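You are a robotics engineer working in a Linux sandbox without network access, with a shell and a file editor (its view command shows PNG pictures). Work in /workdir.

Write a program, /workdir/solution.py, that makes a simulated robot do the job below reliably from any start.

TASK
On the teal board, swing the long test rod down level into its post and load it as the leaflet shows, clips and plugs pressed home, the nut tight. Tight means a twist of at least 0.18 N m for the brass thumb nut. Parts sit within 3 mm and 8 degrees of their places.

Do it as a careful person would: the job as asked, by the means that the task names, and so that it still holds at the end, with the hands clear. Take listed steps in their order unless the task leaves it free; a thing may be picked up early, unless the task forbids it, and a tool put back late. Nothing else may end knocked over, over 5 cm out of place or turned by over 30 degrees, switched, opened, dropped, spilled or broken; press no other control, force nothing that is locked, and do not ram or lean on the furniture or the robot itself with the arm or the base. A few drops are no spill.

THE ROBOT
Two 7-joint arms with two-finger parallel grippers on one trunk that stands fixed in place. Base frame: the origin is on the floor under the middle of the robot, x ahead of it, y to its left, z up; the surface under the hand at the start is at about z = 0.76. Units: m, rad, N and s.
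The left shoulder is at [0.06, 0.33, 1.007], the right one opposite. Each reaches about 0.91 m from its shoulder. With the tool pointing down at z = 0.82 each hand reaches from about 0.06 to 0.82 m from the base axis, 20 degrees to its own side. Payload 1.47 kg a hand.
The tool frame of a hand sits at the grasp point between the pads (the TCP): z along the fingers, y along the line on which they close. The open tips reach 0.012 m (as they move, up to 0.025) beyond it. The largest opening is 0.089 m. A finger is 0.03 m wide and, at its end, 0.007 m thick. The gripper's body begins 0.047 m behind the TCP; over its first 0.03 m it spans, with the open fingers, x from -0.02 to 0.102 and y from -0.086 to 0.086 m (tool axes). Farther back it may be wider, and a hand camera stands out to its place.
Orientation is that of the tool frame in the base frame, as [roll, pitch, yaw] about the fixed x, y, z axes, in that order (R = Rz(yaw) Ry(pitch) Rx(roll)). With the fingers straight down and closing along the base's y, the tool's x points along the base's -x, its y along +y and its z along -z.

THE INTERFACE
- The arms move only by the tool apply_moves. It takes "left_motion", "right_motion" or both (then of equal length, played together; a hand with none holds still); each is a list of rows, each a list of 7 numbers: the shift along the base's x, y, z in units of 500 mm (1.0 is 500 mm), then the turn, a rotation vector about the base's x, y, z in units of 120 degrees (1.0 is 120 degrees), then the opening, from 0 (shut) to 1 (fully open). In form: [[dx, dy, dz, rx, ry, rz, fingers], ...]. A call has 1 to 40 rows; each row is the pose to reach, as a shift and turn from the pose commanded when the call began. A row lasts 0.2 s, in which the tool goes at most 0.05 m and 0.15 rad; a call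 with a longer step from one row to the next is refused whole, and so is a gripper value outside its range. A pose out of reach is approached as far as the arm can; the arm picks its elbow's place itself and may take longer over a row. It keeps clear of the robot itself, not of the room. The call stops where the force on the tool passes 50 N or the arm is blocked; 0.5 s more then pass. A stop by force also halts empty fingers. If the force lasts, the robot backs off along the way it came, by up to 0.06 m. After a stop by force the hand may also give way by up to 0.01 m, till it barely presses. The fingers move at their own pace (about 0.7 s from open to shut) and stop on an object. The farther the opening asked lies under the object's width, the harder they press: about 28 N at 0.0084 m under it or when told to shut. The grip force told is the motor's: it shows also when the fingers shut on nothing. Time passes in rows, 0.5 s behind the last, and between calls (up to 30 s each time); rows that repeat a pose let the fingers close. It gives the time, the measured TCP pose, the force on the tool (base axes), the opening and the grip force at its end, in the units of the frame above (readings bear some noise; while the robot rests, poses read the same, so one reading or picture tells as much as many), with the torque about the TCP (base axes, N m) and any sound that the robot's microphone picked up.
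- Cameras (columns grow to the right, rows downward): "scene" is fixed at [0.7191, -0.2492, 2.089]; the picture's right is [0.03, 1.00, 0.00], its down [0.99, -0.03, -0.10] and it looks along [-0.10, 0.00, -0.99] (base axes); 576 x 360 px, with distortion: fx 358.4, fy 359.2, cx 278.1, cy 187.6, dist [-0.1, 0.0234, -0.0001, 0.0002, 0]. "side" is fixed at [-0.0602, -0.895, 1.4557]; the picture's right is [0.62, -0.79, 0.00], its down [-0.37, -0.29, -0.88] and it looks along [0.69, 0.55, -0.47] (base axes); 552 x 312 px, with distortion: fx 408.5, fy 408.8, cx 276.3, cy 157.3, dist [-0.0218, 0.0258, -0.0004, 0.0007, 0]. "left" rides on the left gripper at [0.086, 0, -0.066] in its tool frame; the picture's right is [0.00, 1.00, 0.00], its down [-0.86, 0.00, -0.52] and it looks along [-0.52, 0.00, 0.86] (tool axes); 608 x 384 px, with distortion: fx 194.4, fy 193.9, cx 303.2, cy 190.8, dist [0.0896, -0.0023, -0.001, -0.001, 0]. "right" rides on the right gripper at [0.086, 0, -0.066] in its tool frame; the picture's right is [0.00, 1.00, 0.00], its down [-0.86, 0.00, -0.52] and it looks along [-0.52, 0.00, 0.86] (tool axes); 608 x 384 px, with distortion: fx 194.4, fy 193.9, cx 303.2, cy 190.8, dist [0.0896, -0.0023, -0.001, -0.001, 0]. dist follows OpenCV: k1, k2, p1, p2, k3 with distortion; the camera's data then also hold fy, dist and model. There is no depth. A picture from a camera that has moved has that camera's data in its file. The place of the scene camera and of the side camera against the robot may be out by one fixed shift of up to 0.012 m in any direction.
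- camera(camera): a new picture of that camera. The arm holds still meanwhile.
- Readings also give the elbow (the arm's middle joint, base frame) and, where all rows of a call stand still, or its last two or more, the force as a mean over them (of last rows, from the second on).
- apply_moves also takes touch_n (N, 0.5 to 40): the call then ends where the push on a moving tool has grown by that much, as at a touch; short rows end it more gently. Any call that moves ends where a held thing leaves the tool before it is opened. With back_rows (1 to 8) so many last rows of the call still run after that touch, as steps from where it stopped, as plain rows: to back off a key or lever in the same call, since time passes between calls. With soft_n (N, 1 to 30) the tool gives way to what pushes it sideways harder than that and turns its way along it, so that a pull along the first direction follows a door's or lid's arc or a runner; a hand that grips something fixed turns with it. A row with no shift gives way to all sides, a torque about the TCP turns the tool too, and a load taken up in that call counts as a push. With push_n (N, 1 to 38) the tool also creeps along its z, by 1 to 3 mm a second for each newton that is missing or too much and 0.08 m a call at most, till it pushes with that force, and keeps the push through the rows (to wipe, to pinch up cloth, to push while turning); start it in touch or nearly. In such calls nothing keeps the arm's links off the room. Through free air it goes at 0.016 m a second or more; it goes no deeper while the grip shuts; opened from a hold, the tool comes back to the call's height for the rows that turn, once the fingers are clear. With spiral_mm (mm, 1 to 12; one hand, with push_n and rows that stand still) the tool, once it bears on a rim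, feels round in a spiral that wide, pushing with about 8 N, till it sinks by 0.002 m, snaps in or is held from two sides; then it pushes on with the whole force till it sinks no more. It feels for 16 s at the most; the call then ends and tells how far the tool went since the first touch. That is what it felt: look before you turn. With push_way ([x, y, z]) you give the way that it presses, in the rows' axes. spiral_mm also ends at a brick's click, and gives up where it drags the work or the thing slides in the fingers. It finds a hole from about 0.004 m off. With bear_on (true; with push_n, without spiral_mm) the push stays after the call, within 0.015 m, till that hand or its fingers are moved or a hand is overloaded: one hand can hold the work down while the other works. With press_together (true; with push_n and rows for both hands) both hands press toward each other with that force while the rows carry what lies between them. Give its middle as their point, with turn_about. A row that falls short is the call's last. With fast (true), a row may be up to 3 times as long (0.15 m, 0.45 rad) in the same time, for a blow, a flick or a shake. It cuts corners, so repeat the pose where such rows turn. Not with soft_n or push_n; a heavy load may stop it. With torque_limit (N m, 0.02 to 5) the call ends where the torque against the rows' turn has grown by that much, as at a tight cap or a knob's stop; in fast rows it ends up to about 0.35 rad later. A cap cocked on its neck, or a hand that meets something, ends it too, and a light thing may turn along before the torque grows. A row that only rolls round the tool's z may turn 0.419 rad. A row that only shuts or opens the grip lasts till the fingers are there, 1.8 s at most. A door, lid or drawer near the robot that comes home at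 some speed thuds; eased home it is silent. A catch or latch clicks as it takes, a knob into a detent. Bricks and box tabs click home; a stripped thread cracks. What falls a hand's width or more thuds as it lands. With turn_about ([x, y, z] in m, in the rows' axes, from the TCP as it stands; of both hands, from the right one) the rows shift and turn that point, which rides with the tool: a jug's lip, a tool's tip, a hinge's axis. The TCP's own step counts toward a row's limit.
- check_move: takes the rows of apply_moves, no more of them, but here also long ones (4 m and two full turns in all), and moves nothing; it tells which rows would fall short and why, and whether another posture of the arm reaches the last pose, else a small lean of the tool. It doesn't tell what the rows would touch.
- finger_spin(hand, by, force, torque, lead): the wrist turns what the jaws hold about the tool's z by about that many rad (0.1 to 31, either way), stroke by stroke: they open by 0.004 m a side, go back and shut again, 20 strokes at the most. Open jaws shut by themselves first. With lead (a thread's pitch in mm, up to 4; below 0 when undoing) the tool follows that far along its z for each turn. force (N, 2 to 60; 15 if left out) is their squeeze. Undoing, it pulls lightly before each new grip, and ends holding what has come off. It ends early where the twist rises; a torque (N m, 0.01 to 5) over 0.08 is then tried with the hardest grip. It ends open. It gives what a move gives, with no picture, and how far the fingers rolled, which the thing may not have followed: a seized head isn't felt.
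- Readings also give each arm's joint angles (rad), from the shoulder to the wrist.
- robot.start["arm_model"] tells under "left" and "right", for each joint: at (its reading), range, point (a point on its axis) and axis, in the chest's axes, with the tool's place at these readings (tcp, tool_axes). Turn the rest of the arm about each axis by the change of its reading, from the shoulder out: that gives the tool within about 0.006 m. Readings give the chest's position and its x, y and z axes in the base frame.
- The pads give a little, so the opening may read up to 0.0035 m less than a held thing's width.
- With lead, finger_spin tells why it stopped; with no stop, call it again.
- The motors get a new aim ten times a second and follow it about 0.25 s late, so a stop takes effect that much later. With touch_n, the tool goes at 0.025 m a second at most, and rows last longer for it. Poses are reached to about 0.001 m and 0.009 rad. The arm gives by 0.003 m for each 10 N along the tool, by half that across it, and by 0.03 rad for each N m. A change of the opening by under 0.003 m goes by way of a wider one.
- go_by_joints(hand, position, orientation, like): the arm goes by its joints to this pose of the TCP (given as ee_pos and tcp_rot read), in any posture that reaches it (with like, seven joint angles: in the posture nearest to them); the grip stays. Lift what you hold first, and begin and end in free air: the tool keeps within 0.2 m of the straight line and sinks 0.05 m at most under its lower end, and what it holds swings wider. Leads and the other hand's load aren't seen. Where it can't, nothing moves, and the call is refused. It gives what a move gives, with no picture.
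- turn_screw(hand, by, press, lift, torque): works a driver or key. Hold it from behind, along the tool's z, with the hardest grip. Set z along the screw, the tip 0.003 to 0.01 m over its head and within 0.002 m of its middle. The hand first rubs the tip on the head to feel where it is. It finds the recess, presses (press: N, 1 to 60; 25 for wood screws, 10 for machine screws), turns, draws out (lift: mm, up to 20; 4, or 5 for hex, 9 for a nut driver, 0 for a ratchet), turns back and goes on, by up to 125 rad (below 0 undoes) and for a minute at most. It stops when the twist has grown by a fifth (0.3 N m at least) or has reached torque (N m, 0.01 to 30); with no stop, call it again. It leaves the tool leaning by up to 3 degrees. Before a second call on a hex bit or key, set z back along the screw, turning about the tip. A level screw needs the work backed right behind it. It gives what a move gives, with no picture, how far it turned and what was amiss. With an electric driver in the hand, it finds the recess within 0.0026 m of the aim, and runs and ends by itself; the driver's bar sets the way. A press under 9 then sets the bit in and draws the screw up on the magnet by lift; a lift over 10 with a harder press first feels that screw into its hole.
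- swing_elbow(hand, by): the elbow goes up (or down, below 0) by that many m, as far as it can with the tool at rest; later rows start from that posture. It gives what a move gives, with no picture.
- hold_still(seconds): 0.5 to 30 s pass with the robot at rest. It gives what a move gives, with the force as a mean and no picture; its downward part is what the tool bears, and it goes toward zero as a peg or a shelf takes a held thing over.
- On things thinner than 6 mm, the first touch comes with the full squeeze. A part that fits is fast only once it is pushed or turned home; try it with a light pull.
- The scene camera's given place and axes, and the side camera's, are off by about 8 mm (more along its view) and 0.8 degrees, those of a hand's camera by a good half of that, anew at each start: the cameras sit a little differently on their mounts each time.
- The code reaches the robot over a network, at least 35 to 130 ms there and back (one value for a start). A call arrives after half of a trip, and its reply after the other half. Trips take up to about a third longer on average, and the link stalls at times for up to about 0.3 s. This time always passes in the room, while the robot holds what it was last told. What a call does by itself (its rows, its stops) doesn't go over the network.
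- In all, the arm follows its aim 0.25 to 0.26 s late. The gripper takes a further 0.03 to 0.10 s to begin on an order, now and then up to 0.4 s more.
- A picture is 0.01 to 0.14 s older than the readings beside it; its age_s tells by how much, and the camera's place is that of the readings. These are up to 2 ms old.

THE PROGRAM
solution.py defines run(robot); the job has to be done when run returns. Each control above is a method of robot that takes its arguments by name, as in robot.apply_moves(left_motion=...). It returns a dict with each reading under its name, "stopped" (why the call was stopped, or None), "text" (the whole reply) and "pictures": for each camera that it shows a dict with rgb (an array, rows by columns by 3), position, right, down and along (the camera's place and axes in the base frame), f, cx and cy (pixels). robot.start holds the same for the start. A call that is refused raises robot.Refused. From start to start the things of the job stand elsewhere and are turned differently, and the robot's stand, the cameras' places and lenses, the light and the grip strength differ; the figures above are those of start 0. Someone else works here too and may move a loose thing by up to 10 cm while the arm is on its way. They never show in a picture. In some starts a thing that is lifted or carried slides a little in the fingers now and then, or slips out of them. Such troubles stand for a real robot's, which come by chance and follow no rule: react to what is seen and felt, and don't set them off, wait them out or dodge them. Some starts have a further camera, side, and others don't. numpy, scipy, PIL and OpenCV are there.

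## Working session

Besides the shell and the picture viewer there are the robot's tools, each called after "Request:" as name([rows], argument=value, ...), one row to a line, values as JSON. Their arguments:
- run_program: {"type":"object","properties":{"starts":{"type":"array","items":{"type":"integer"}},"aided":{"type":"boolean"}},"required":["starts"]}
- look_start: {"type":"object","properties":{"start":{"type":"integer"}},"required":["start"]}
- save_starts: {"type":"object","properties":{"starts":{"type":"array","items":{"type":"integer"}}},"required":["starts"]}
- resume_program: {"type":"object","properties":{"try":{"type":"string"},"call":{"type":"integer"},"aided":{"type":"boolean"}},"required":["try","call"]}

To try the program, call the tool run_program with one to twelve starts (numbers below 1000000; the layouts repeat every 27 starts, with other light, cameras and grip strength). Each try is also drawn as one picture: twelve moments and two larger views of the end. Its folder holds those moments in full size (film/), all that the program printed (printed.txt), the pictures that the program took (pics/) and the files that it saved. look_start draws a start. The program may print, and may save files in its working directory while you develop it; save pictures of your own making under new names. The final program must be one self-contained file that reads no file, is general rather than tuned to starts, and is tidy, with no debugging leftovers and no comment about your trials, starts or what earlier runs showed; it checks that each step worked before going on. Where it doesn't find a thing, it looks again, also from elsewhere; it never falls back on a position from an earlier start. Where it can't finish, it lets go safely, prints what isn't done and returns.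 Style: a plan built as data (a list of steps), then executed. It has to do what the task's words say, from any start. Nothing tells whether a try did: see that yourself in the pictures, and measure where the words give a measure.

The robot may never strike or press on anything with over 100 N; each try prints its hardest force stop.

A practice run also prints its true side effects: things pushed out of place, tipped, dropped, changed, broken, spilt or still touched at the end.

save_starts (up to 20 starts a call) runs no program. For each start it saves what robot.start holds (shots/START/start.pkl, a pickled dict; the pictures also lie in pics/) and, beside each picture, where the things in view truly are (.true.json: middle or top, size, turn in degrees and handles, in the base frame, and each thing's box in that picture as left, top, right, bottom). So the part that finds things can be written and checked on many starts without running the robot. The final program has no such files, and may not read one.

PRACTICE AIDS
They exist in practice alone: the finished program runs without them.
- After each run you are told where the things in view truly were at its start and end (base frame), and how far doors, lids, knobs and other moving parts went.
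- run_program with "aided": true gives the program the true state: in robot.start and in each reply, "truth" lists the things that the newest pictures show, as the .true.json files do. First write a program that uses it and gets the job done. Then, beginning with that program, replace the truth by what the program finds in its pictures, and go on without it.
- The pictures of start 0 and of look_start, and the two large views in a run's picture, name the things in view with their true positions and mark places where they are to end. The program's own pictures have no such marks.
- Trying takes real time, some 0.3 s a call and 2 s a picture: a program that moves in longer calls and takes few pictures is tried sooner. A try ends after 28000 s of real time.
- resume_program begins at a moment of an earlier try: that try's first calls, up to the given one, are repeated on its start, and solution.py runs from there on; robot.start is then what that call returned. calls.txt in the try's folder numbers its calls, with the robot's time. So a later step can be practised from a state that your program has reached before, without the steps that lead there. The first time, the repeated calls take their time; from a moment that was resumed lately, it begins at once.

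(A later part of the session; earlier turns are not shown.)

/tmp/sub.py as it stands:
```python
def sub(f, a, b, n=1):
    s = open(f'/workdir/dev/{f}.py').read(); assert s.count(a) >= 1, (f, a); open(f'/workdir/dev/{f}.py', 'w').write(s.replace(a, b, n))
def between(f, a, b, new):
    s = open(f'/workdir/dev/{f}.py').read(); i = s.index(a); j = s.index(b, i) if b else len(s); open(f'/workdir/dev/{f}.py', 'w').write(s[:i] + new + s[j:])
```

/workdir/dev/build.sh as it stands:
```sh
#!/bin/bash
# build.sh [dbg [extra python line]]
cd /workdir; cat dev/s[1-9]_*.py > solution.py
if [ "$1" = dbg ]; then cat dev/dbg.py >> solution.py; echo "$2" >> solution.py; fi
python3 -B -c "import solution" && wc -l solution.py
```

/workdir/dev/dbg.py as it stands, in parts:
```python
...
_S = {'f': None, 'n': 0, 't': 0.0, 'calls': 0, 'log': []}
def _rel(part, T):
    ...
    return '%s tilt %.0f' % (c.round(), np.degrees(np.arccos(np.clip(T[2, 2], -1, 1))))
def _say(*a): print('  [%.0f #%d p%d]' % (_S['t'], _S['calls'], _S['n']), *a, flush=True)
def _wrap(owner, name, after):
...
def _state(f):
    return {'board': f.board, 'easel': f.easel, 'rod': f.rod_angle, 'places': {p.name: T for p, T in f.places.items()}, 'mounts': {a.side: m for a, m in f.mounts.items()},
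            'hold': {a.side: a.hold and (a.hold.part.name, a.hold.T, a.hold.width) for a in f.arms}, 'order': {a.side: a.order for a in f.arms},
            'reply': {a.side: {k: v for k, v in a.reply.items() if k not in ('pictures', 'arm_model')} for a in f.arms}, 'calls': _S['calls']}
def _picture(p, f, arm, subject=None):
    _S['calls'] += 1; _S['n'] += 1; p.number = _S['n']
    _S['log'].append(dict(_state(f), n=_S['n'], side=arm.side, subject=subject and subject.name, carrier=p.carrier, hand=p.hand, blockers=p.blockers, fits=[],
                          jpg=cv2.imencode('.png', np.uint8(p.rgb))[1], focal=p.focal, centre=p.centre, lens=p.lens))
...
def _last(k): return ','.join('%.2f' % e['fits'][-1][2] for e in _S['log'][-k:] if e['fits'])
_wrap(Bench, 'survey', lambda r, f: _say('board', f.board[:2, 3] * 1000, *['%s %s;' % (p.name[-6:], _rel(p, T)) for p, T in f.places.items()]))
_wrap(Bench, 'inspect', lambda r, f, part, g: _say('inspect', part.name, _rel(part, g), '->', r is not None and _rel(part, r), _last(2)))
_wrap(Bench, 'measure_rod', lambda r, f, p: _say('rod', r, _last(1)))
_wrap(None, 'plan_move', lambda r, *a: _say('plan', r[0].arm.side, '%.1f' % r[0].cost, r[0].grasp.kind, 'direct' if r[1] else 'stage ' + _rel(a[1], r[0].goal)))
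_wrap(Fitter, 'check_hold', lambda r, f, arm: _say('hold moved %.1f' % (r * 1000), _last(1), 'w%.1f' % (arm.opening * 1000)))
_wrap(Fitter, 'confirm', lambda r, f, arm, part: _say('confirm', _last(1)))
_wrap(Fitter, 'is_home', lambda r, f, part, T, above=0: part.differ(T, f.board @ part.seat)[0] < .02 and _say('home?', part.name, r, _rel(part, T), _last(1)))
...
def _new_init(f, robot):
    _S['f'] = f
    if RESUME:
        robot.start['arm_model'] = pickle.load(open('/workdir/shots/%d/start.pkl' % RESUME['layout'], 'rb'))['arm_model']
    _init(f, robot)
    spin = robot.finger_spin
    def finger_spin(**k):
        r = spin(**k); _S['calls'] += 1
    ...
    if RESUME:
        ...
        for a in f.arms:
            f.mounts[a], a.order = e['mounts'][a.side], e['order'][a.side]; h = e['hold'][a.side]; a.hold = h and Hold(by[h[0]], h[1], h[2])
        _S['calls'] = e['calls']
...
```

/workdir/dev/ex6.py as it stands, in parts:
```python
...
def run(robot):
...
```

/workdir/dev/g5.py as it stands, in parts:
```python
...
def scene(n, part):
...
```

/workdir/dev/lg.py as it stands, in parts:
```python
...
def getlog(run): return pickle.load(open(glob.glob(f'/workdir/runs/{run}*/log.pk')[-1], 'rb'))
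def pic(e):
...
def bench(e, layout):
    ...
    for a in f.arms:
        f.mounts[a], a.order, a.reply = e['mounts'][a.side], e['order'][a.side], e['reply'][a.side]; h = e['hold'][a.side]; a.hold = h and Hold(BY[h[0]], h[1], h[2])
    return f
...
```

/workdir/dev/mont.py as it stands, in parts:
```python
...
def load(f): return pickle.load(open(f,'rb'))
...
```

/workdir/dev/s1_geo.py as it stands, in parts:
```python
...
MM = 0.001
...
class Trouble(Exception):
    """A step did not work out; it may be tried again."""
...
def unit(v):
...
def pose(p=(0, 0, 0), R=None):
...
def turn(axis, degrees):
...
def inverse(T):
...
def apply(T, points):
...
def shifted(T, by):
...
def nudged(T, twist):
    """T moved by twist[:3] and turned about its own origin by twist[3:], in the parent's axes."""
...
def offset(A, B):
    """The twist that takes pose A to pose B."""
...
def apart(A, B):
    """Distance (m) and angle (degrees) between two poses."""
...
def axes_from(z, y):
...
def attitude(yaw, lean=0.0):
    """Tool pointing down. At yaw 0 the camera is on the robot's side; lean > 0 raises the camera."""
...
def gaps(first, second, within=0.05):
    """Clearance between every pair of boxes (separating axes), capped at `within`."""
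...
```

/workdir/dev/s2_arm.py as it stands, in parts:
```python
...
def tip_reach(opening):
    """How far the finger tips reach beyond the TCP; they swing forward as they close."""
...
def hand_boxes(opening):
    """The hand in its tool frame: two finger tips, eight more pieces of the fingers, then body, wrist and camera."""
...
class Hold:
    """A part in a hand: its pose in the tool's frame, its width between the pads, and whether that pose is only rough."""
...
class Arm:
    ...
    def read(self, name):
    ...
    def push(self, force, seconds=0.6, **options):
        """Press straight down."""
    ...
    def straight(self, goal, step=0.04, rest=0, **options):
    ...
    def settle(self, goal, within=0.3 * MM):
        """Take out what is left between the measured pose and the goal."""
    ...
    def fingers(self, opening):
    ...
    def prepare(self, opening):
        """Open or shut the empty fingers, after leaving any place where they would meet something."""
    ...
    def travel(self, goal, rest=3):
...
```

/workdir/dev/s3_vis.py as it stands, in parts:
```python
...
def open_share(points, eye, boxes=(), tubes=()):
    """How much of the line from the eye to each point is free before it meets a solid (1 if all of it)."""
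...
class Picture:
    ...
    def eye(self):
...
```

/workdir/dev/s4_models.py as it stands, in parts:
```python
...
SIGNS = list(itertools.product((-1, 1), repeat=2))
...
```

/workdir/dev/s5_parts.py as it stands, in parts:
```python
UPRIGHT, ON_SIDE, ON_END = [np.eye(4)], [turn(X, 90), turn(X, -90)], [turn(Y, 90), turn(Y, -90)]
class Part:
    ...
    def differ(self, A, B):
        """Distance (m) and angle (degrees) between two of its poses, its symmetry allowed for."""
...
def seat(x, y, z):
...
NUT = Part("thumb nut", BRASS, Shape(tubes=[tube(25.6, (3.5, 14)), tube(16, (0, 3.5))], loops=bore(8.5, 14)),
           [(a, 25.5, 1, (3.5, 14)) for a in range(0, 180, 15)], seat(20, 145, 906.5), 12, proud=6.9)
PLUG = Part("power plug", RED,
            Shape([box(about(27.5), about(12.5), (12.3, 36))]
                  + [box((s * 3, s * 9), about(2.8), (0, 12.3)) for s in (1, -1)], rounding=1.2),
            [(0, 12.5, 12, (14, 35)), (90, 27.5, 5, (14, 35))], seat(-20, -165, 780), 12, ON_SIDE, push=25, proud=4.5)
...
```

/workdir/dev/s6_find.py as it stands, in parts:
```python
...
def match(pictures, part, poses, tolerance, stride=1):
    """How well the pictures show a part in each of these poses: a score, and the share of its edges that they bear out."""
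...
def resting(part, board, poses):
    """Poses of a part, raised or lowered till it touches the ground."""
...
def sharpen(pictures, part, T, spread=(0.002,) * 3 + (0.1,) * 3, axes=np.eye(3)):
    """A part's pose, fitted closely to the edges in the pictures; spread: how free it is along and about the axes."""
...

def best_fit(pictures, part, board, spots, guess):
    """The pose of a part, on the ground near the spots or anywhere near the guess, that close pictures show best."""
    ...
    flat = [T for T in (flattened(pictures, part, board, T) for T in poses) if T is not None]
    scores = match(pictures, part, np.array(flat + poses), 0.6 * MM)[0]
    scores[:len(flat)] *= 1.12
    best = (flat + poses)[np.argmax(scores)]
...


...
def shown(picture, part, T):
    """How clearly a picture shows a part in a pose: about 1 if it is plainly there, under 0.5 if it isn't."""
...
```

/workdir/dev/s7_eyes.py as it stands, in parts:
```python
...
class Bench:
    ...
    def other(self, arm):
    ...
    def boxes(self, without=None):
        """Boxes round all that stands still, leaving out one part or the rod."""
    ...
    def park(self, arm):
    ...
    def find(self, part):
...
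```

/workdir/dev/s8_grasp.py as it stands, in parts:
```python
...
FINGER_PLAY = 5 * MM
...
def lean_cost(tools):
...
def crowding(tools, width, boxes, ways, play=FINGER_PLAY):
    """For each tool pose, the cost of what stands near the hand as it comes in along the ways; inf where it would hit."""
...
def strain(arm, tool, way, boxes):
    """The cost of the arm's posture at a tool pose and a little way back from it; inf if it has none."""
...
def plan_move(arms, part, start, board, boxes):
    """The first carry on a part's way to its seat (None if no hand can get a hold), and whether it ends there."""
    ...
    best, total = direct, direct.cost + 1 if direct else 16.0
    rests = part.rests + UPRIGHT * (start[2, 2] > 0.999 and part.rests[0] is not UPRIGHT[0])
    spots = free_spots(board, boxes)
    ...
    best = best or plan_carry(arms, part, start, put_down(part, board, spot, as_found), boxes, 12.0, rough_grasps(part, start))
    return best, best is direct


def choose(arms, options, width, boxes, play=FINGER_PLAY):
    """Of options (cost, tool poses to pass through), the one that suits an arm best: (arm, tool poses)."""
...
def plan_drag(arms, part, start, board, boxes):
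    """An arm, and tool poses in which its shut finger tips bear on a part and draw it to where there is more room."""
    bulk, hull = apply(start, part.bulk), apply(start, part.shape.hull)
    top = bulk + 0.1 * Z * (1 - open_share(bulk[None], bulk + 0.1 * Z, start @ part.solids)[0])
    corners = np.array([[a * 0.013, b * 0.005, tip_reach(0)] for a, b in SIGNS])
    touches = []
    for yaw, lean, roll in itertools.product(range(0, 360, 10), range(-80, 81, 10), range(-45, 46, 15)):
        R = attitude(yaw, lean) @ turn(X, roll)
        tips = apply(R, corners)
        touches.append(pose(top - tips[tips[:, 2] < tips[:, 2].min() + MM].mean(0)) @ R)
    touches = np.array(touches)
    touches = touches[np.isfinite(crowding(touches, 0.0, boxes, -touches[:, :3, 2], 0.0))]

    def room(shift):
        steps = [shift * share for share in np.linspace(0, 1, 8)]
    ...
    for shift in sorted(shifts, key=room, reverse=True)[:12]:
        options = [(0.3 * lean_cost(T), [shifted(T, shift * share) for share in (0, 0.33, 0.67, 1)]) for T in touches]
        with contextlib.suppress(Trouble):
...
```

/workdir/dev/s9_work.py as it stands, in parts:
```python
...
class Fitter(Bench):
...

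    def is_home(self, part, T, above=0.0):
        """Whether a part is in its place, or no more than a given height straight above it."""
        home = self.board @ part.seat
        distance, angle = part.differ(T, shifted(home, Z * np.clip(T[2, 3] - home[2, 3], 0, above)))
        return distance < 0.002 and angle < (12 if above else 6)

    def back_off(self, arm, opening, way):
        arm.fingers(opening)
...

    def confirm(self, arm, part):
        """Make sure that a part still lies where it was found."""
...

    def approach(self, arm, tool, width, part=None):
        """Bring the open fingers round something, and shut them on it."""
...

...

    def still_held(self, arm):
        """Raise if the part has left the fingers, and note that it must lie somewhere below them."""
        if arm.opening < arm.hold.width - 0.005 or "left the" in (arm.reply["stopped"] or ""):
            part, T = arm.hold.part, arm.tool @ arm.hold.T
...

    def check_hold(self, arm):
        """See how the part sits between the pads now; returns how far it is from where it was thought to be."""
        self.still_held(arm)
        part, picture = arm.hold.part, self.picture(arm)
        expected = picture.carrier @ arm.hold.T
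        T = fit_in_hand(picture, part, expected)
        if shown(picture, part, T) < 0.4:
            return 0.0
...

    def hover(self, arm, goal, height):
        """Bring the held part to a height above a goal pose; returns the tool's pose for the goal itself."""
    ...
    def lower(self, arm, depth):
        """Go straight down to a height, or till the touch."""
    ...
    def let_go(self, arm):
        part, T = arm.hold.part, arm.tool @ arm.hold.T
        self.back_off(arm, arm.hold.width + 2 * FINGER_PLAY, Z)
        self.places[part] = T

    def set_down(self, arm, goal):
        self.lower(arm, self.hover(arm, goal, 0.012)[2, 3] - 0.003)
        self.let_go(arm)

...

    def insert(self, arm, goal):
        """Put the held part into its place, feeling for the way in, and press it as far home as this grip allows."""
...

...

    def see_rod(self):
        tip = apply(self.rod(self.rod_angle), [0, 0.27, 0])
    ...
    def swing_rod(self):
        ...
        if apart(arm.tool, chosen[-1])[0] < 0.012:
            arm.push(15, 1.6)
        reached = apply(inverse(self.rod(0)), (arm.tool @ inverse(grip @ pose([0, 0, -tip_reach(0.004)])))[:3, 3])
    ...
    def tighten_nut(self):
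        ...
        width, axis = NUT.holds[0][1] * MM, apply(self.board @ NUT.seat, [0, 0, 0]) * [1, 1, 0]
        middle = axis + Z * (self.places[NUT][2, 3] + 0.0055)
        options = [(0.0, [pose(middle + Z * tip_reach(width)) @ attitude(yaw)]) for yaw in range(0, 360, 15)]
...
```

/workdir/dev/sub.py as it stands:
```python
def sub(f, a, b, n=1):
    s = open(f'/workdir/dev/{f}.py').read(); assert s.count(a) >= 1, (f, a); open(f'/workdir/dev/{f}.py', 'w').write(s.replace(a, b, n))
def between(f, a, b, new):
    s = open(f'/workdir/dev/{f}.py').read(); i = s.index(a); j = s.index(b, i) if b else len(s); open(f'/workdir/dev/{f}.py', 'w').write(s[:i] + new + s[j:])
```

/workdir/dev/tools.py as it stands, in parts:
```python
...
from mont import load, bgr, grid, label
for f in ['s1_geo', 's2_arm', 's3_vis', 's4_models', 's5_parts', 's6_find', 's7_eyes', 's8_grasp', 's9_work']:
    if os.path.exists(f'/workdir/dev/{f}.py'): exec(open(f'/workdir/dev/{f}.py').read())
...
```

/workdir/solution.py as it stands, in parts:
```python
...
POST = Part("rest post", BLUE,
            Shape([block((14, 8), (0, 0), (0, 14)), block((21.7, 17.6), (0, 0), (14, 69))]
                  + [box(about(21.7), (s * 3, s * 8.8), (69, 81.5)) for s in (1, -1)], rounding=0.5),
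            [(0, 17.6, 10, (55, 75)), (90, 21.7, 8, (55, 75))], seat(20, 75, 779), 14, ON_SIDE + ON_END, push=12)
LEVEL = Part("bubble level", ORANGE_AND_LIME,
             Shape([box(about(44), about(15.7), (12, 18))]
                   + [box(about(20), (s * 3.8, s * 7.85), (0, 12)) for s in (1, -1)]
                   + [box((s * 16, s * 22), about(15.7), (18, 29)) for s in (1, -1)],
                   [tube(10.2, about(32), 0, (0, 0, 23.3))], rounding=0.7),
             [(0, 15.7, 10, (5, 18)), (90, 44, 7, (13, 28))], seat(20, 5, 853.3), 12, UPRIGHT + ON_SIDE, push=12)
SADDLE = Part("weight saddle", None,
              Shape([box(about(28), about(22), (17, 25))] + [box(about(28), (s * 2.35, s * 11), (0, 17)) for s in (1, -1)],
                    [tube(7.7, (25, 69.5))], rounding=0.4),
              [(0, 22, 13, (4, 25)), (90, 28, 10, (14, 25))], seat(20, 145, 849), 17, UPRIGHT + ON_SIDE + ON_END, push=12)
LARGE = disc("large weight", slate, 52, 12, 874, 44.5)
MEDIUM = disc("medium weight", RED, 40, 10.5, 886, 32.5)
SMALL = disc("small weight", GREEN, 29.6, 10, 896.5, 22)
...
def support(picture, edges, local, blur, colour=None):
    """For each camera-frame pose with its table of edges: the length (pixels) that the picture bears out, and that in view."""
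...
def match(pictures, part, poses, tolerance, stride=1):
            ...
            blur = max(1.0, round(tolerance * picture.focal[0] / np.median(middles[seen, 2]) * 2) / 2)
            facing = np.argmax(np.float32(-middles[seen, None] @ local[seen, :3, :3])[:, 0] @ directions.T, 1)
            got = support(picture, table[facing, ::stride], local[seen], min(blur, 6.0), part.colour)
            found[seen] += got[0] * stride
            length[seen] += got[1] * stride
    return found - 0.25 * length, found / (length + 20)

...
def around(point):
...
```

```bash
cd /workdir; sed -i '1s/.*/exec(open("\/workdir\/dev\/g5.py").read().rsplit("\\nif __name__", 1)[0])/' dev/g6.py; (python3 dev/g6.py 0 > /tmp/ga.txt 2>&1 &  python3 dev/g6.py 1 > /tmp/gb.txt 2>&1; wait); cat /tmp/ga.txt /tmp/gb.txt
```

```text
Traceback (most recent call last):
  File "/workdir/dev/g6.py", line 5, in <module>
    c, last = plan_move(b.arms, part, T, b.board, boxes); b.places[part] = T
              ~~~~~~~~~^^^^^^^^^^^^^^^^^^^^^^^^^^^^^^^^^
  File "<string>", line 161, in plan_move
TypeError: can't multiply sequence by non-int of type 'numpy.bool'
Traceback (most recent call last):
  File "/workdir/dev/g6.py", line 5, in <module>
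    c, last = plan_move(b.arms, part, T, b.board, boxes); b.places[part] = T
              ~~~~~~~~~^^^^^^^^^^^^^^^^^^^^^^^^^^^^^^^^^
  File "<string>", line 161, in plan_move
TypeError: can't multiply sequence by non-int of type 'numpy.bool'
```

```bash
cd /workdir; python3 - <<'EOF'
exec(open('/workdir/dev/sub.py').read())
sub('s8_grasp', "rests = part.rests + UPRIGHT * (start[2, 2] > 0.999 and part.rests[0] is not UPRIGHT[0])", "rests = part.rests + (UPRIGHT if start[2, 2] > 0.999 and part.rests[0] is not UPRIGHT[0] else [])")
sub('s8_grasp', "    return best, best is direct", "    return best, best is not None and best is direct")
EOF
(python3 dev/g6.py 0 > /tmp/ga.txt 2>&1 &  python3 dev/g6.py 1 > /tmp/gb.txt 2>&1; wait); cat /tmp/ga.txt /tmp/gb.txt
```

```text
2 r plug  drag r [  0. -80.] z[ 0.09  0.49 -0.87] exits32; l5.7(270, -45, 9, 0) exits27; 17s
4 r plug  l4.8(252, -12, -6, 9)R exits16; l2.6(108, 0, 0, 9)R exits41; l2.7(132, 0, 0, 9)R exits36; l2.7(132, 0, 0, 9)R exits41; l2.7(132, 0, 0, 9)R exits36; l2.7(132, 0, 0, 9)R exits41; 20s
7 mb nut  drag r [31. 74.] z[ 0.35 -0.66 -0.66] exits12; r2.7(0, -105, 5, 2) exits17; r3.8(0, -45, 5, 3.5) exits30; 22s
17 r plug  drag r [  0. -80.] z[ 0.    0.5  -0.87] exits27; r1.5(270, -90, 0, 3.5) exits35; l5.5(270, -45, 9, 0) exits18; 18s
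19 saddle  l4.6(36, -12, 0, 2)R exits7; l4.2(270, -60, 0, 2) exits40; r1.3(180, 0, 0, 10) exits23; 13s
24 r plug  drag r [-39. -39.] z[ 0.19  0.25 -0.95] exits35; r3.1(270, -90, -5, 3.5) exits31; l5.8(270, -45, 9, 0) exits17; 23s
3 r plug  NONE 8s
6 saddle  r6.4(120, 36, 6, 2)R exits11; l6.0(270, -75, -5, 3.5) exits37; r1.5(180, 0, 0, 7) exits33; 13s
16  level  r4.6(300, -36, 0, 2)R exits20; r7.3(0, -75, -9, 7) exits39; r1.6(90, 15, 0, 5) exits38; 18s
19  level  r4.7(264, 0, 0, 2)R exits39; l4.8(90, 45, -9, 2) exits43; 8s
19 r plug  NONE 8s
5 r plug  r9.1(90, 15, -12, 2) exits38; l5.4(90, 45, -9, 0) exits42; 12s
```

```bash
cd /workdir; cat > dev/g7.py <<'EOF'
exec(open("/workdir/dev/g5.py").read().rsplit("\nif __name__", 1)[0])
n = int(sys.argv[1]); part = PLUG
b = scene(n, part); T = b.places[part]; boxes = b.boxes(part); B = b.board; rng = np.random.default_rng(0)
P = apply(T, part.shape.hull); print('hull', (apply(inverse(B), P).min(0) * 1000).round(), (apply(inverse(B), P).max(0) * 1000).round())
for v in itertools.product((-13.7, 13.7), (-6.2, 6.2), (12.3, 36)): print(v, (apply(inverse(B) @ T, np.array(v) * MM) * 1000).round())
def tool(x):
    R = attitude(x[0], x[1]) @ turn(X, x[2]); w = np.clip(x[6], 0, 89) * MM
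    q = apply(T, np.clip(x[3:6], [-11, -6.2, 14], [11, 6.2, 34]) * MM * [1, 0, 1] + [0, .00625 * np.sign(T[2, 1]), 0])
    corners = np.array([[sx * .0145, w / 2 + sy * .0063, tip_reach(w)] for sx in (-1, 1) for sy in (0, 1)]) @ R[:3, :3].T
    return pose(q - corners[np.argmin(corners[:, 2])]) @ R, w
def score(x):
    M, w = tool(x); g = gaps(M @ hand_boxes(w), boxes, .012).min(1); return min(g[:2].min() + .002, g[2:].min()) + .02 * np.minimum(g, .006).mean()
X0 = np.c_[rng.uniform(0, 360, 5000), rng.uniform(-88, 88, 5000), rng.uniform(-80, 80, 5000), rng.uniform(-11, 11, 5000), np.zeros(5000), rng.uniform(14, 34, 5000), rng.choice([0, 0, 40, 89], 5000)]
S = np.array([score(x) for x in X0]); res = []
for i in np.argsort(-S)[:24]:
    x, s = X0[i], S[i]
    for k in range(500):
        y = x + rng.normal(size=7) * [6, 6, 6, 3, 0, 3, 6] * rng.choice([1, .4, .15]); t = score(y)
        if t > s: x, s = y, t
    res.append((s, x))
for s, x in sorted(res, key=lambda r: -r[0])[:14]:
    M, w = tool(x); print('%.1f' % (s * 1000), x.round(), 'z', M[:3, 2], 'x', M[:3, 0], [a.side for a in b.arms if strain(a, M, -M[:3, 2], boxes) < 9])
EOF
(python3 dev/g7.py 57 > /tmp/ga.txt 2>&1 &  python3 dev/g7.py 73 > /tmp/gb.txt 2>&1; wait); cat /tmp/ga.txt /tmp/gb.txt
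```

```text
hull [ 127. -158.  761.] [ 162. -118.  791.]
(-13.7, -6.2, 12.3) [ 141. -153.  770.]
(-13.7, -6.2, 36) [ 156. -138.  760.]
(-13.7, 6.2, 12.3) [ 149. -154.  780.]
(-13.7, 6.2, 36) [ 164. -138.  769.]
(13.7, -6.2, 12.3) [ 128. -133.  782.]
(13.7, -6.2, 36) [ 142. -117.  772.]
(13.7, 6.2, 12.3) [ 136. -133.  792.]
(13.7, 6.2, 36) [ 150. -118.  781.]
1.9 [88. 71. 13. 12.  0. 29. -8.] z [ 0.2  -0.93 -0.31] x [-0.01 -0.32  0.95] []
1.0 [137.  68. -33.  10.   0.  25.   4.] z [ 0.19 -0.93 -0.31] x [ 0.27 -0.25  0.93] []
0.8 [149.  66. -46.  11.   0.  21. -26.] z [ 0.17 -0.94 -0.28] x [ 0.35 -0.21  0.91] []
0.3 [146.  68. -44.  11.   0.  19.  -6.] z [ 0.17 -0.95 -0.27] x [ 0.32 -0.21  0.92] []
-0.5 [72. 73. 26.  8.  0. 25.  6.] z [ 0.16 -0.95 -0.27] x [-0.09 -0.29  0.95] []
-0.6 [163.  58. -60.  11.   0.  16.   5.] z [ 0.17 -0.95 -0.27] x [ 0.51 -0.15  0.84] []
-0.9 [88. 74. 14.  6.  0. 25.  7.] z [ 0.22 -0.94 -0.27] x [-0.01 -0.28  0.96] []
-1.1 [357.   0.  59.   9.   0.  24.  -6.] z [-0.04 -0.85 -0.52] x [-1.    0.04  0.01] ['left']
-1.6 [ 38.  71.  52.   9.   0.  21. -10.] z [ 0.02 -0.98 -0.2 ] x [-0.25 -0.19  0.95] []
-2.0 [ 44.  72.  47.   6.   0.  25. -13.] z [ 0.04 -0.98 -0.21] x [-0.22 -0.21  0.95] []
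-2.2 [48. 69. 45.  8.  0. 37. -6.] z [ 0.09 -0.96 -0.25] x [-0.24 -0.26  0.94] []
-2.4 [363.  11.  54.  12.   0.  16.  -0.] z [-0.06 -0.81 -0.58] x [-0.98 -0.05  0.18] []
-5.0 [87. 82.  4.  5.  0. 28. -4.] z [ 0.01 -0.99 -0.15] x [-0.01 -0.15  0.99] []
-5.0 [201. -14. -55.   6.   0.  15.   5.] z [ 0.17 -0.82 -0.55] x [ 0.91  0.35 -0.24] []
hull [ 116. -205.  770.] [ 156. -171.  791.]
(-13.7, -6.2, 12.3) [ 145. -180.  769.]
(-13.7, -6.2, 36) [ 123. -172.  775.]
(-13.7, 6.2, 12.3) [ 148. -179.  781.]
(-13.7, 6.2, 36) [ 127. -171.  787.]
(13.7, -6.2, 12.3) [ 137. -206.  775.]
(13.7, -6.2, 36) [ 115. -197.  780.]
(13.7, 6.2, 12.3) [ 140. -204.  787.]
(13.7, 6.2, 36) [ 118. -196.  792.]
12.1 [174.  48.  55.  11.   0.  23.  -0.] z [ 0.51  0.77 -0.38] x [ 0.66 -0.07  0.75] ['right']
12.1 [174.  47.  56.  14.   0.  23.  -4.] z [ 0.5   0.78 -0.38] x [ 0.67 -0.07  0.74] ['right']
12.1 [174.  49.  56.  14.   0.  23.  -2.] z [ 0.51  0.77 -0.37] x [ 0.65 -0.07  0.76] ['right']
12.1 [174.  47.  55.  11.   0.  22.  -0.] z [ 0.5   0.77 -0.39] x [ 0.68 -0.07  0.73] ['right']
12.1 [172.  44.  56.  11.   0.  20.  -2.] z [ 0.5   0.77 -0.4 ] x [ 0.71 -0.09  0.7 ] ['right']
11.3 [175.  52.  55.   9.   0.  23. -16.] z [ 0.51  0.78 -0.35] x [ 0.61 -0.05  0.79] ['right']
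10.4 [235.  71.  -2.  12.   0.  21. -17.] z [ 0.57  0.75 -0.32] x [0.19 0.26 0.95] ['right']
10.3 [234.  71.  -0.  10.   0.  21.  -7.] z [ 0.56  0.76 -0.32] x [0.19 0.26 0.95] ['right']
10.2 [235.  71.  -2.  11.   0.  21.  -4.] z [ 0.57  0.76 -0.32] x [0.18 0.26 0.95] ['right']
9.7 [226.  71.   8.  11.   0.  17.  -2.] z [ 0.55  0.77 -0.33] x [0.23 0.24 0.94] ['right']
9.6 [340. -19. -54.  11.   0.  26. -14.] z [ 0.46  0.69 -0.56] x [-0.89  0.32 -0.32] ['right']
9.6 [340. -18. -54.  13.   0.  27.  -2.] z [ 0.44  0.7  -0.56] x [-0.9   0.32 -0.31] ['right']
8.8 [241.  71.  -6.   7.   0.  21. -19.] z [ 0.55  0.77 -0.32] x [0.16 0.28 0.95] ['right']
6.8 [239.  72.  -2.   2.   0.  23.  -1.] z [ 0.52  0.8  -0.31] x [0.16 0.26 0.95] ['right']
```

```bash
cd /workdir; cat > dev/g8.py <<'EOF'
exec(open("/workdir/dev/g5.py").read().rsplit("\nif __name__", 1)[0])
part = PLUG; b = scene(57, part); T = b.places[part]; boxes = b.boxes(part); B = b.board; rng = np.random.default_rng(int(sys.argv[1]))
P = apply(T, part.shape.hull)
def tool(x):
    z = np.array([np.sin(np.radians(x[0])) * np.cos(np.radians(x[1])), np.cos(np.radians(x[0])) * np.cos(np.radians(x[1])), -np.sin(np.radians(x[1]))])
    R = pose(R=axes_from(z, X + .01 * Y)) @ turn(Z, x[2]); w = np.clip(x[5], 0, 89) * MM
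    q = apply(T, [np.clip(x[3], -12, 12) * MM, .00625, np.clip(x[4], 13, 35) * MM]) if x[4] > 10 else apply(T, [np.sign(x[3]) * .006, .0014, np.clip(x[4], 2, 10) * MM])
    corners = np.array([[sx * .0145, s * (w / 2 + sy * .0063), tip_reach(w)] for sx in (-1, 1) for sy in (0, 1) for s in (1, -1)]) @ R[:3, :3].T
    return pose(q - corners[np.argmin(corners[:, 2])]) @ R, w
def score(x):
    M, w = tool(x); g = gaps(M @ hand_boxes(w), boxes, .012).min(1); return min(g[:2].min() + .002, g[2:].min()) + .05 * np.minimum(g, .006).mean()
N = 6000; lo, hi = ((-20, 60), (130, 230))[int(sys.argv[1])]
X0 = np.c_[rng.uniform(lo, hi, N), rng.uniform(5, 89, N), rng.uniform(0, 360, N), rng.uniform(-12, 12, N), rng.uniform(2, 34, N), rng.choice([0, 0, 40, 89], N)]
S = np.array([score(x) for x in X0]); res = []
for i in np.argsort(-S)[:24]:
    x, s = X0[i], S[i]
    for k in range(700):
        y = x + rng.normal(size=6) * [4, 4, 8, 4, 4, 8] * rng.choice([1, .4, .15]); t = score(y)
        if t > s: x, s = y, t
    res.append((s, x))
for s, x in sorted(res, key=lambda r: -r[0])[:10]:
    M, w = tool(x); g = gaps(M @ hand_boxes(w), boxes, .012); lim = [(int(i), int(j)) for i, j in zip(*np.nonzero(g < s + .001))]
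    print('%.1f' % (s * 1000), x.round(), 'x', M[:3, 0], [a.side for a in b.arms if strain(a, M, -M[:3, 2], boxes) < 9], lim)
EOF
(python3 dev/g8.py 0 > /tmp/ga.txt 2>&1 &  python3 dev/g8.py 1 > /tmp/gb.txt 2>&1; wait); cat /tmp/ga.txt /tmp/gb.txt
```

```text
-2.9 [ 25.  15. 124. -10.  -1.  74.] x [ 0.76 -0.49 -0.43] ['right'] [(1, 7), (8, 18), (10, 7), (14, 4)]
-3.1 [ 18.  20. 119.  -1.  -3.  34.] x [ 0.84 -0.41 -0.36] ['right'] [(4, 1), (6, 1), (8, 18), (10, 7), (15, 10)]
-3.1 [ 18.  21. 119. -13.  -4.  34.] x [ 0.84 -0.42 -0.35] ['right'] [(4, 1), (6, 1), (8, 18), (16, 7)]
-3.3 [ 18.  21. 119.  -6.  -0.  31.] x [ 0.84 -0.42 -0.35] ['right'] [(4, 1), (6, 1), (8, 18)]
-3.4 [ 17.  22. 117.  -4.  -3.  24.] x [ 0.86 -0.4  -0.33] ['right'] [(4, 1), (6, 1), (8, 18), (15, 10), (16, 7)]
-3.5 [ 17.  22. 117.  -2.  -2.  20.] x [ 0.86 -0.39 -0.32] ['right'] [(4, 1), (6, 1), (8, 18), (15, 10)]
-3.5 [ 17.  23. 117.  -2.   3.  20.] x [ 0.86 -0.4  -0.32] ['right'] [(4, 1), (6, 1), (8, 18)]
-3.8 [ 19.  12. 121.  18. -12.  78.] x [ 0.81 -0.38 -0.44] ['right'] [(4, 1), (6, 1), (8, 19), (10, 1), (10, 4), (15, 10)]
-4.0 [ 15.  14. 117.   3.   2.  41.] x [ 0.87 -0.33 -0.37] ['right'] [(4, 1), (6, 1), (8, 18), (8, 31), (10, 4), (15, 10)]
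-4.3 [ 12.  12. 301.  17.  -9.  39.] x [-0.84  0.27  0.47] [] [(2, 7), (5, 1), (7, 1), (9, 18), (9, 31), (11, 7), (14, 7), (15, 4)]
4.4 [171.  20. 167.  18.  36.  13.] x [ 0.23 -0.31  0.92] [] [(4, 1), (6, 1), (10, 7), (10, 15), (13, 64), (14, 19)]
4.1 [170.  21. 168.  14.  35.   9.] x [ 0.21 -0.32  0.93] [] [(6, 1), (10, 7), (10, 15), (13, 63), (13, 64), (14, 19)]
3.9 [170.  20. 164.  19.  33.   5.] x [ 0.28 -0.28  0.92] [] [(10, 7), (10, 15), (11, 15), (13, 63), (13, 64), (14, 19)]
3.1 [171.  18. 159.  14.  27.   7.] x [ 0.37 -0.24  0.9 ] [] [(6, 1), (10, 7), (11, 15), (13, 63), (13, 64), (14, 19)]
2.6 [178.  17. 179.  13.  29.   4.] x [ 0.03 -0.29  0.96] [] [(10, 7), (10, 15), (14, 18)]
2.6 [177.  17. 179.  22.  28.   5.] x [ 0.02 -0.29  0.96] [] [(10, 7), (14, 18)]
1.8 [171.  18. 151.   9.  31.   8.] x [ 0.48 -0.2   0.85] [] [(5, 8), (10, 7), (11, 15), (14, 18), (14, 19), (15, 15)]
1.8 [171.  12. 287.  14.  18.  40.] x [-0.95 -0.08 -0.31] [] [(1, 7), (3, 7), (7, 1), (9, 1), (9, 4), (10, 7), (10, 18), (11, 19)]
1.8 [176.  14. 151.  18.  22.  11.] x [ 0.48 -0.18  0.86] [] [(4, 1), (10, 7), (11, 15), (14, 19)]
1.3 [162.  26. 289.  14.  24. -20.] x [-0.91 -0.09 -0.4 ] [] [(2, 8), (10, 1), (10, 7), (10, 18), (15, 19)]
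```

```bash
cd /workdir; python3 - <<'EOF'
exec(open('/workdir/dev/sub.py').read())
between('s8_grasp', "    top = bulk + 0.1 * Z", "    touches = np.array(touches)", '''    corners = np.array([[a * 0.013, b * 0.005, tip_reach(0)] for a, b in SIGNS])
    touches, costs = [], []
    for yaw, lean, roll, nearer in itertools.product(range(0, 360, 10), range(-80, 81, 10), range(-60, 61, 15), (0, 0.009)):
        R = attitude(yaw, lean) @ turn(X, roll)
        tips, point = apply(R, corners), bulk - nearer * R[:3, 2] * [1, 1, 0]
        free = open_share(point[None], point + 0.1 * Z, start @ part.solids)[0]
        if free < 0.97:
            touches.append(pose(point + 0.1 * (1 - free) * Z - tips[tips[:, 2] < tips[:, 2].min() + MM].mean(0)) @ R)
            costs.append(0.3 * lean_cost(R) + 100 * nearer)
''')
between('s8_grasp', "    touches = np.array(touches)", "    def room", '''    touches = np.array(touches)
    costs = np.array(costs) + crowding(touches, 0.0, boxes, -touches[:, :3, 2], 0.0)

''')
sub('s8_grasp', "options = [(0.3 * lean_cost(T), [shifted(T, shift * share) for share in (0, 0.33, 0.67, 1)]) for T in touches]",
 "options = [(costs[i], [shifted(touches[i], shift * share) for share in (0, 0.33, 0.67, 1)])\n                   for i in np.argsort(costs)[:400] if costs[i] < np.inf]")

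# ---- seat hypothesis in the close fit
sub('s6_find', '''def best_fit(pictures, part, board, spots, guess):''', '''def in_seat(pictures, part, board, heights):
    """The pose of a part that stands squarely over its seat, at whichever of these heights the pictures show best."""
    poses = np.array([shifted(board @ part.seat, height * Z) for height in heights])
    T = poses[np.argmax(match(pictures, part, poses, 0.8 * MM)[0])]
    close = sharpen(pictures, part, T, (0.0005, 0.0005) + (1e-6,) * 4)
    return close if part.differ(close, T)[0] < 0.002 else T


def best_fit(pictures, part, board, spots, guess):''')
sub('s6_find', '''    scores = match(pictures, part, np.array(flat + poses), 0.6 * MM)[0]
''', '''    if np.linalg.norm((best - board @ part.seat)[:2] @ np.r_[part.middle, 1]) < 0.01:
        flat.append(in_seat(pictures, part, board, np.arange(0, part.entry, 0.5 * MM)))
    scores = match(pictures, part, np.array(flat + poses), 0.6 * MM)[0]
''')

# ---- the work
between('s9_work', "    def is_home(", "    def back_off", '''    def is_home(self, part, T, above=0.0):
        """Whether a part is in its place, or no more than a given height straight above it."""
        home = self.board @ part.seat
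        distance, angle = part.differ(T, shifted(home, Z * np.clip(T[2, 3] - home[2, 3], -0.002, above)))
        return distance < 0.0025 and angle < (12 if above else 7)

''')
between('s9_work', "    def approach(", "    def still_held", '''    def approach(self, arm, tool, width, part=None, leeway=0.0035):
        """Bring the open fingers round something, and shut them on it."""
        self.park(self.other(arm))
        arm.prepare(width + 2 * FINGER_PLAY)
        arm.travel(tool @ pose([0, 0, -0.05]))
        try:
            if part:
                self.confirm(arm, part)
            arm.settle(tool @ pose([0, 0, -0.05]), 0.5 * MM)
            if arm.straight(tool, rest=3, touch_n=4) is None:
                arm.settle(tool)
            if part:
                self.confirm(arm, part)
            if apart(arm.tool, tool)[0] > 0.003:
                arm.failures.append(tool)
                raise Trouble("something is in the fingers' way")
            arm.fingers(0)
            if not -leeway < arm.opening - width < 0.0035:
                arm.failures.append(tool)
                raise Trouble(f"the fingers shut to {arm.opening / MM:.0f} mm instead of {width / MM:.0f}")
        except Trouble:
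            self.back_off(arm, width + 2 * FINGER_PLAY, -tool[:3, 2])
            raise

    def pick(self, part, arm, grasp):
        self.approach(arm, self.places[part] @ grasp.tool, grasp.width, part, 0.7 * grasp.width if grasp.rough else 0.0035)
        start, planned = self.places.pop(part), inverse(grasp.tool) @ pose(grasp.tool[:3, 3])
        miss = offset(planned, inverse(arm.tool) @ start @ pose(grasp.tool[:3, 3]))
        T = nudged(planned, miss * [1, 0, 1, 0, 1, 0]) @ pose(-grasp.tool[:3, 3])
        arm.hold = Hold(part, T, arm.opening if grasp.rough else grasp.width, grasp.rough)
        lift = 0.022 + part.entry * (part.differ(start, self.board @ part.seat)[0] < part.entry)
        heights = itertools.takewhile(lambda h: gaps(shifted(arm.tool, h * Z) @ hand_boxes(grasp.width), self.boxes()).min() > MM,
                                      np.arange(0.006, lift + MM, 0.004))
        arm.straight(shifted(arm.tool, max(heights, default=0.004) * Z), step=0.005, rest=2)
        self.check_hold(arm)

''')
sub('s9_work', '''        self.still_held(arm)
        part, picture = arm.hold.part, self.picture(arm)
''', '''        self.still_held(arm)
        if arm.hold.rough:
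            return 0.0
        part, picture = arm.hold.part, self.picture(arm)
''')
sub('s9_work', '''        if arm.opening < arm.hold.width - 0.005 or''', '''        if arm.opening < (0.004 if arm.hold.rough else arm.hold.width - 0.005) or''')
sub('s9_work', "        self.back_off(arm, arm.hold.width + 2 * FINGER_PLAY, Z)", "        self.back_off(arm, arm.opening + 2 * FINGER_PLAY, Z)")
sub('s9_work', "self.lower(arm, self.hover(arm, goal, 0.012)[2, 3] - 0.003)", "self.lower(arm, self.hover(arm, goal, 0.02 if arm.hold.rough else 0.012)[2, 3] - 0.003)")
between('s9_work', "    def insert(", "    def see_rod", '''    def drag(self, part):
        """Draw a part out of a tight corner with the finger tips."""
        arm, tools = plan_drag(self.arms, part, self.places[part], self.board, self.boxes(part))
        above, shift = shifted(tools[0], 0.004 * Z), tools[-1][:3, 3] - tools[0][:3, 3]
        self.park(self.other(arm))
        arm.prepare(0.0)
        arm.travel(above @ pose([0, 0, -0.05]))
        try:
            self.confirm(arm, part)
            arm.straight(above, rest=3, touch_n=4)
            if apart(arm.tool, above)[0] > 0.006:
                arm.failures.append(above)
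                raise Trouble("something is in the fingers' way")
            arm.settle(above)
            arm.straight(shifted(above, -0.022 * Z), step=0.001, touch_n=4)
            first = arm.tool[:3, 3]
            arm.straight(shifted(arm.tool, shift - 0.002 * Z), step=0.004, rest=2, touch_n=15)
            self.places[part] = resting(part, self.board, shifted(self.places[part], arm.tool[:3, 3] - first)[None])[0]
            arm.straight(shifted(arm.tool, 0.005 * Z), rest=1)
        finally:
            arm.straight(arm.tool @ pose([0, 0, -0.04]), rest=2, touch_n=15)

    def insert(self, arm, goal):
        """Put the held part into its place, feeling for the way in, and press it as far home as this grip allows.

        Returns whether it was heard to snap in.
        """
        part, clicks = arm.hold.part, arm.clicks
        for aside in (0.0, 0.004, -0.004):
            tool = self.hover(arm, shifted(goal, -part.proud * Z), part.entry + 0.007)
            if aside:
                arm.settle(shifted(arm.tool, aside * unit(np.cross(tool[:3, 1], Z))))
            self.lower(arm, tool[2, 3] + part.proud - 0.002)
            if arm.tool[2, 3] - tool[2, 3] > part.proud + 0.0025 and arm.clicks == clicks:
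                arm.push(12, spiral_mm=4)
                self.still_held(arm)
            if arm.tool[2, 3] - tool[2, 3] < max(part.proud + 0.003, part.entry / 2) or arm.clicks > clicks:
                break
            arm.straight(shifted(arm.tool, Z * (tool[2, 3] + part.entry + 0.007 - arm.tool[2, 3])), rest=2)
        else:
            raise Trouble(f"the {part.name} does not go in")
        if part.push and not part.proud:
            arm.push(part.push, 1.6)
        self.let_go(arm)
        return arm.clicks > clicks

    def seen_in_seat(self, arm, part, heights):
        """Whether a picture from where the hand is shows a part in its place, or at one of these heights above it."""
        picture = self.picture(arm, part)
        T = in_seat([picture], part, self.board, heights)
        if shown(picture, part, T) < 0.6:
            return False
        self.places[part] = T
        return True

    def press(self, part):
        """Press a part home from above with shut fingers."""
        top = apply(self.board @ part.seat, [0, 0, part.shape.hull[:, 2].max()])
        options = [((lean / 15) ** 2, [pose(top + 0.012 * Z) @ attitude(yaw, lean) @ pose([0, 0, -tip_reach(0)])])
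                   for yaw in range(0, 360, 15) for lean in (0, 8, -8, 16, -16)]
        arm, (tool,) = choose(self.arms, options, 0.0, self.boxes(part), 0.0)
        self.park(self.other(arm))
        arm.prepare(0.0)
        arm.travel(shifted(tool, 0.01 * Z))
        clicks = arm.clicks
        arm.straight(shifted(tool, -0.014 * Z), step=0.005, rest=2, touch_n=4)
        arm.push(part.push, 4.0)
        tips = apply(arm.tool, [[x, 0, tip_reach(0)] for x in (-0.01, 0.01)])
        arm.straight(shifted(arm.tool, 0.04 * Z), rest=2)
        if arm.clicks == clicks and abs(tips[:, 2].min() - top[2]) > 0.002:
            raise Trouble(f"the {part.name} is not pressed home")
        if not self.seen_in_seat(arm, part, [0.0]) and not self.is_home(part, self.find(part)):
            raise Trouble(f"the {part.name} has not stayed in its place")

    def fit(self, part):
        """Bring a part to its place, by way of fresh grips where one won't do, and see that it is home."""
        play, snapped = (part.entry - 0.003 if part.push or part.proud else 0.0), False
        for _ in range(7):
            if self.is_home(part, self.find(part), play):
                break
            carry, direct = plan_move(self.arms, part, self.places[part], self.board, self.boxes(part))
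            if carry is None:
                self.drag(part)
                continue
            self.pick(part, carry.arm, carry.grasp)
            if not direct:
                self.set_down(carry.arm, carry.goal)
                continue
            snapped = self.insert(carry.arm, carry.goal)
            if self.seen_in_seat(carry.arm, part, [0.0] if snapped else np.arange(0, play + MM, MM)):
                break
        else:
            raise Trouble(f"the {part.name} is not in its place")
        if part.push and not snapped:
            self.press(part)

''')
sub('s9_work', "middle = axis + Z * (self.places[NUT][2, 3] + 0.0055)", "middle = axis + Z * (min(self.places[NUT][2, 3], NUT.seat[2, 3] + NUT.proud) + 0.0055)")
sub('s9_work', "            arm.push(15, 1.6)", "            arm.push(10, 1.6)")

# ---- debug wrapper
sub('dbg', "a.hold and (a.hold.part.name, a.hold.T, a.hold.width)", "a.hold and (a.hold.part.name, a.hold.T, a.hold.width, a.hold.rough)")
sub('dbg', "Hold(by[h[0]], h[1], h[2])", "Hold(by[h[0]], *h[1:])")
sub('lg', "Hold(BY[h[0]], h[1], h[2])", "Hold(BY[h[0]], h[1], h[2], len(h) > 3 and h[3])")
sub('dbg', "lambda r, *a: _say('plan', r[0].arm.side,", "lambda r, *a: r[0] and _say('plan', 'ROUGH' * r[0].grasp.rough, r[0].arm.side,")
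sub('dbg', "_wrap(Fitter, 'confirm'", """_wrap(None, 'plan_drag', lambda r, *a: _say('drag', r[0].side, (r[1][-1] - r[1][0])[:2, 3] * 1000, 'z', r[1][0][:3, 2]))
_wrap(Fitter, 'seen_in_seat', lambda r, f, arm, part, h: _say('seen in seat', r, _rel(part, f.places[part]), _last(1), _true(part, f.places[part])))
_wrap(Fitter, 'confirm'""")
sub('dbg', "def _say(*a)", '''_TRUE = {'rest post': 'forked rest post', 'bubble level': 'clip-on bubble level', 'large weight': 'large test weight', 'medium weight': 'medium test weight', 'small weight': 'small test weight', 'thumb nut': 'brass thumb nut', 'power plug': 'power link plug', 'weight saddle': 'weight saddle'}
def _true(part, T, axes=np.eye(3)):
    t = [t for t in _S.get('truth') or [] if t['name'] == _TRUE.get(part.name)]
    return 'TRUE-est %s tilt %+.0f' % (((t[0]['centre'] - apply(T, part.middle)) @ axes * 1000).round(1), t[0].get('tilt', 0) - np.degrees(np.arccos(min(1, T[2, 2])))) if t else ''
def _say(*a)''')
sub('dbg', "'w%.1f' % (arm.opening * 1000)))\n", "'w%.1f' % (arm.opening * 1000), _true(arm.hold.part, arm.tool @ arm.hold.T, arm.tool[:3, :3])))\n")
sub('dbg', "r is not None and _rel(part, r), _last(2)))", "r is not None and _rel(part, r), _last(2), _true(part, g if r is None else r)))")
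sub('dbg', "blockers=p.blockers, fits=[],", "blockers=p.blockers, fits=[], truth=_S.get('truth'),")
sub('dbg', "    spin = robot.finger_spin\n", """    spin, cam = robot.finger_spin, robot.camera
    def camera(**k):
        r = cam(**k); _S['truth'] = r.get('truth'); return r
    robot.camera = camera
""")
EOF
python3 - <<'EOF'
import pickle,glob
d = pickle.load(open(sorted(glob.glob('/workdir/runs/*_start60/data.pk'))[-1], 'rb')); t = d['log'][-1]['truth']; print(type(t)); import subprocess
print(subprocess.run("grep -n truth /workdir/dev/ex6.py", shell=True, capture_output=True, text=True).stdout)
EOF
dev/build.sh dbg; (python3 dev/g6.py 0 9 0 > /tmp/ga.txt 2>&1 &  python3 dev/g6.py 0 4 6 10 > /tmp/gb.txt 2>&1; wait); cat /tmp/ga.txt /tmp/gb.txt
```

```text
<class 'dict'>
9:        for t in r.get('truth') or []: T[t['name']] = t
10:        log.append({'name': name, 'pic': r['pictures'][A.side], 'carrier': p.carrier, 'tool': A.tool, 'side': A.side, 'open': A.opening, 'truth': dict(T), 'blockers': p.blockers})

1952 solution.py
19 r plug  drag r [-31. -74.] z[ 0.53  0.73 -0.43] exits33; r7.5(240, 48, 6, 2)R exits39; l5.8(90, 75, 5, 3.5) exits32; 29s
2 r plug  drag r [  0. -80.] z[ 0.09  0.49 -0.87] exits32; l5.7(270, -45, 9, 0) exits27; 20s
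7 mb nut  drag r [31. 74.] z[ 0.35 -0.66 -0.66] exits12; r2.7(0, -105, 5, 2) exits17; r3.8(0, -45, 5, 3.5) exits30; 25s
17 r plug  drag r [  0. -80.] z[ 0.    0.64 -0.77] exits29; r1.5(270, -90, 0, 3.5) exits35; l5.5(270, -45, 9, 0) exits18; 25s
24 r plug  drag r [-39. -39.] z[ 0.19  0.25 -0.95] exits35; r3.1(270, -90, -5, 3.5) exits31; l5.8(270, -45, 9, 0) exits17; 26s
```

```bash
cd /workdir; python3 - <<'EOF'
exec(open('/workdir/dev/sub.py').read())
sub('s6_find', '''            got = support(picture, table[facing, ::stride], local[seen], min(blur, 6.0), part.colour)
            found[seen] += got[0] * stride
            length[seen] += got[1] * stride
''', '''            for i in range(0, len(seen), 4000):
                some = seen[i:i + 4000]
                got = support(picture, table[facing[i:i + 4000], ::stride], local[some], min(blur, 6.0), part.colour)
                found[some] += got[0] * stride
                length[some] += got[1] * stride
''')
sub('s6_find', '''            facing = np.argmax(np.float32(-middles[seen, None] @ local[seen, :3, :3])[:, 0] @ directions.T, 1)
''', '')
sub('s6_find', '''                got = support(picture, table[facing[i:i + 4000], ::stride]''', '''                facing = np.argmax(np.float32(-middles[some, None] @ local[some, :3, :3])[:, 0] @ directions.T, 1)
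                got = support(picture, table[facing, ::stride]''')
EOF
dev/build.sh dbg; python3 dev/h1.py 013 | head -3; python3 -m pyflakes solution.py 2>/dev/null | head
cat > /tmp/t.py <<'EOF'
exec(open('/workdir/dev/lg.py').read().split("if __name__")[0])
L = getlog('013')
for n, part, hs in [(15, POST, [0]), (28, POST, [0]), (37, LEVEL, [0]), (44, SADDLE, [0]), (51, LARGE, [0]), (58, MEDIUM, [0]), (67, SMALL, [0]), (79, NUT, np.arange(0, .01, .001)), (94, PLUG, np.arange(0, .01, .001))]:
    e = L[n - 1]; p = pic(e); T = in_seat([p], part, e['board'], hs); print(n, part.name, ((T - e['board'] @ part.seat)[:3, 3] * 1000), '%.2f' % shown(p, part, T))
for ns, part in [((95, 96), PLUG), ((97, 98), PLUG), ((80, 81), NUT), ((59, 60), MEDIUM), ((16, 17), POST)]:
    ps = [pic(L[n - 1]) for n in ns]; B = L[ns[0] - 1]['board']; G = B @ part.seat
    T = best_fit(ps, part, B, around(apply(G, part.middle)), G); print(ns, part.name, ((T - G)[:3, 3] * 1000), part.differ(T, G), [round(shown(p, part, T), 2) for p in ps])
EOF
python3 /tmp/t.py
```

```text
1954 solution.py
p13 st post-0.0,-0.0 a 0 s9 |  0.8,-1.5 a 1 s9 |  1.9,-2.8 a 2 s8 |  4.2,-5.5 a 3 s7 |  1.3,-2.1 a 1 s9 0.3s
p14 st post 0.2, 0.2 a 0 s8 |  1.4,-1.4 a 1 s8 |  2.3,-2.5 a 1 s7 |  4.0,-4.4 a 2 s7 |  1.7,-1.7 a 1 s8 0.2s
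p25 st post-0.1,-0.1 a 0 s11 |  0.8,-1.3 a 0 s11 |  1.3,-3.1 a 3 s10 |  3.3,-6.1 a10 s9 |  1.3,-2.3 a 4 s11 0.2s
15 rest post [-0.26 -0.44  0.  ] 0.70
28 rest post [ 0.11 -0.08  0.  ] 0.91
37 bubble level [ 0.32 -0.02 -0.  ] 0.96
44 weight saddle [-0.65  0.45  0.  ] 1.40
51 large weight [-0.38  0.08 -0.  ] 1.21
58 medium weight [-0.73  0.47  0.  ] 1.24
67 small weight [-0.17 -0.49 -0.  ] 0.98
79 thumb nut [ 0.24 -0.12  9.  ] 1.18
94 power plug [ 0.44 -0.65  2.  ] 1.06
(95, 96) power plug [ 1.21 -0.81  4.5 ] (np.float64(0.004729369375246395), np.float64(0.0)) [np.float64(1.32), np.float64(0.8)]
(97, 98) power plug [ 0.46  0.16 -0.  ] (np.float64(0.00048325783283973615), np.float64(0.0)) [np.float64(1.35), np.float64(0.91)]
(80, 81) thumb nut [-0.15  0.07 -0.  ] (np.float64(0.0001662518975411328), np.float64(0.0)) [np.float64(1.14), np.float64(1.08)]
(59, 60) medium weight [-0.51  0.56 -0.  ] (np.float64(0.0007543698926113584), np.float64(0.0)) [np.float64(1.28), np.float64(1.32)]
(16, 17) rest post [ 0.11 -0.44  0.5 ] (np.float64(0.000673687594582044), np.float64(0.0)) [np.float64(0.84), np.float64(1.03)]Traceback (most recent call last):
  File "/workdir/dev/h1.py", line 18, in <module>
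    print(line, '%.1fs' % ((time.time() - t0) / 5), flush=True)
    ~~~~~^^^^^^^^^^^^^^^^^^^^^^^^^^^^^^^^^^^^^^^^^^^^^^^^^^^^^^
BrokenPipeError: [Errno 32] Broken pipe
Exception ignored on flushing sys.stdout:
BrokenPipeError: [Errno 32] Broken pipe
```

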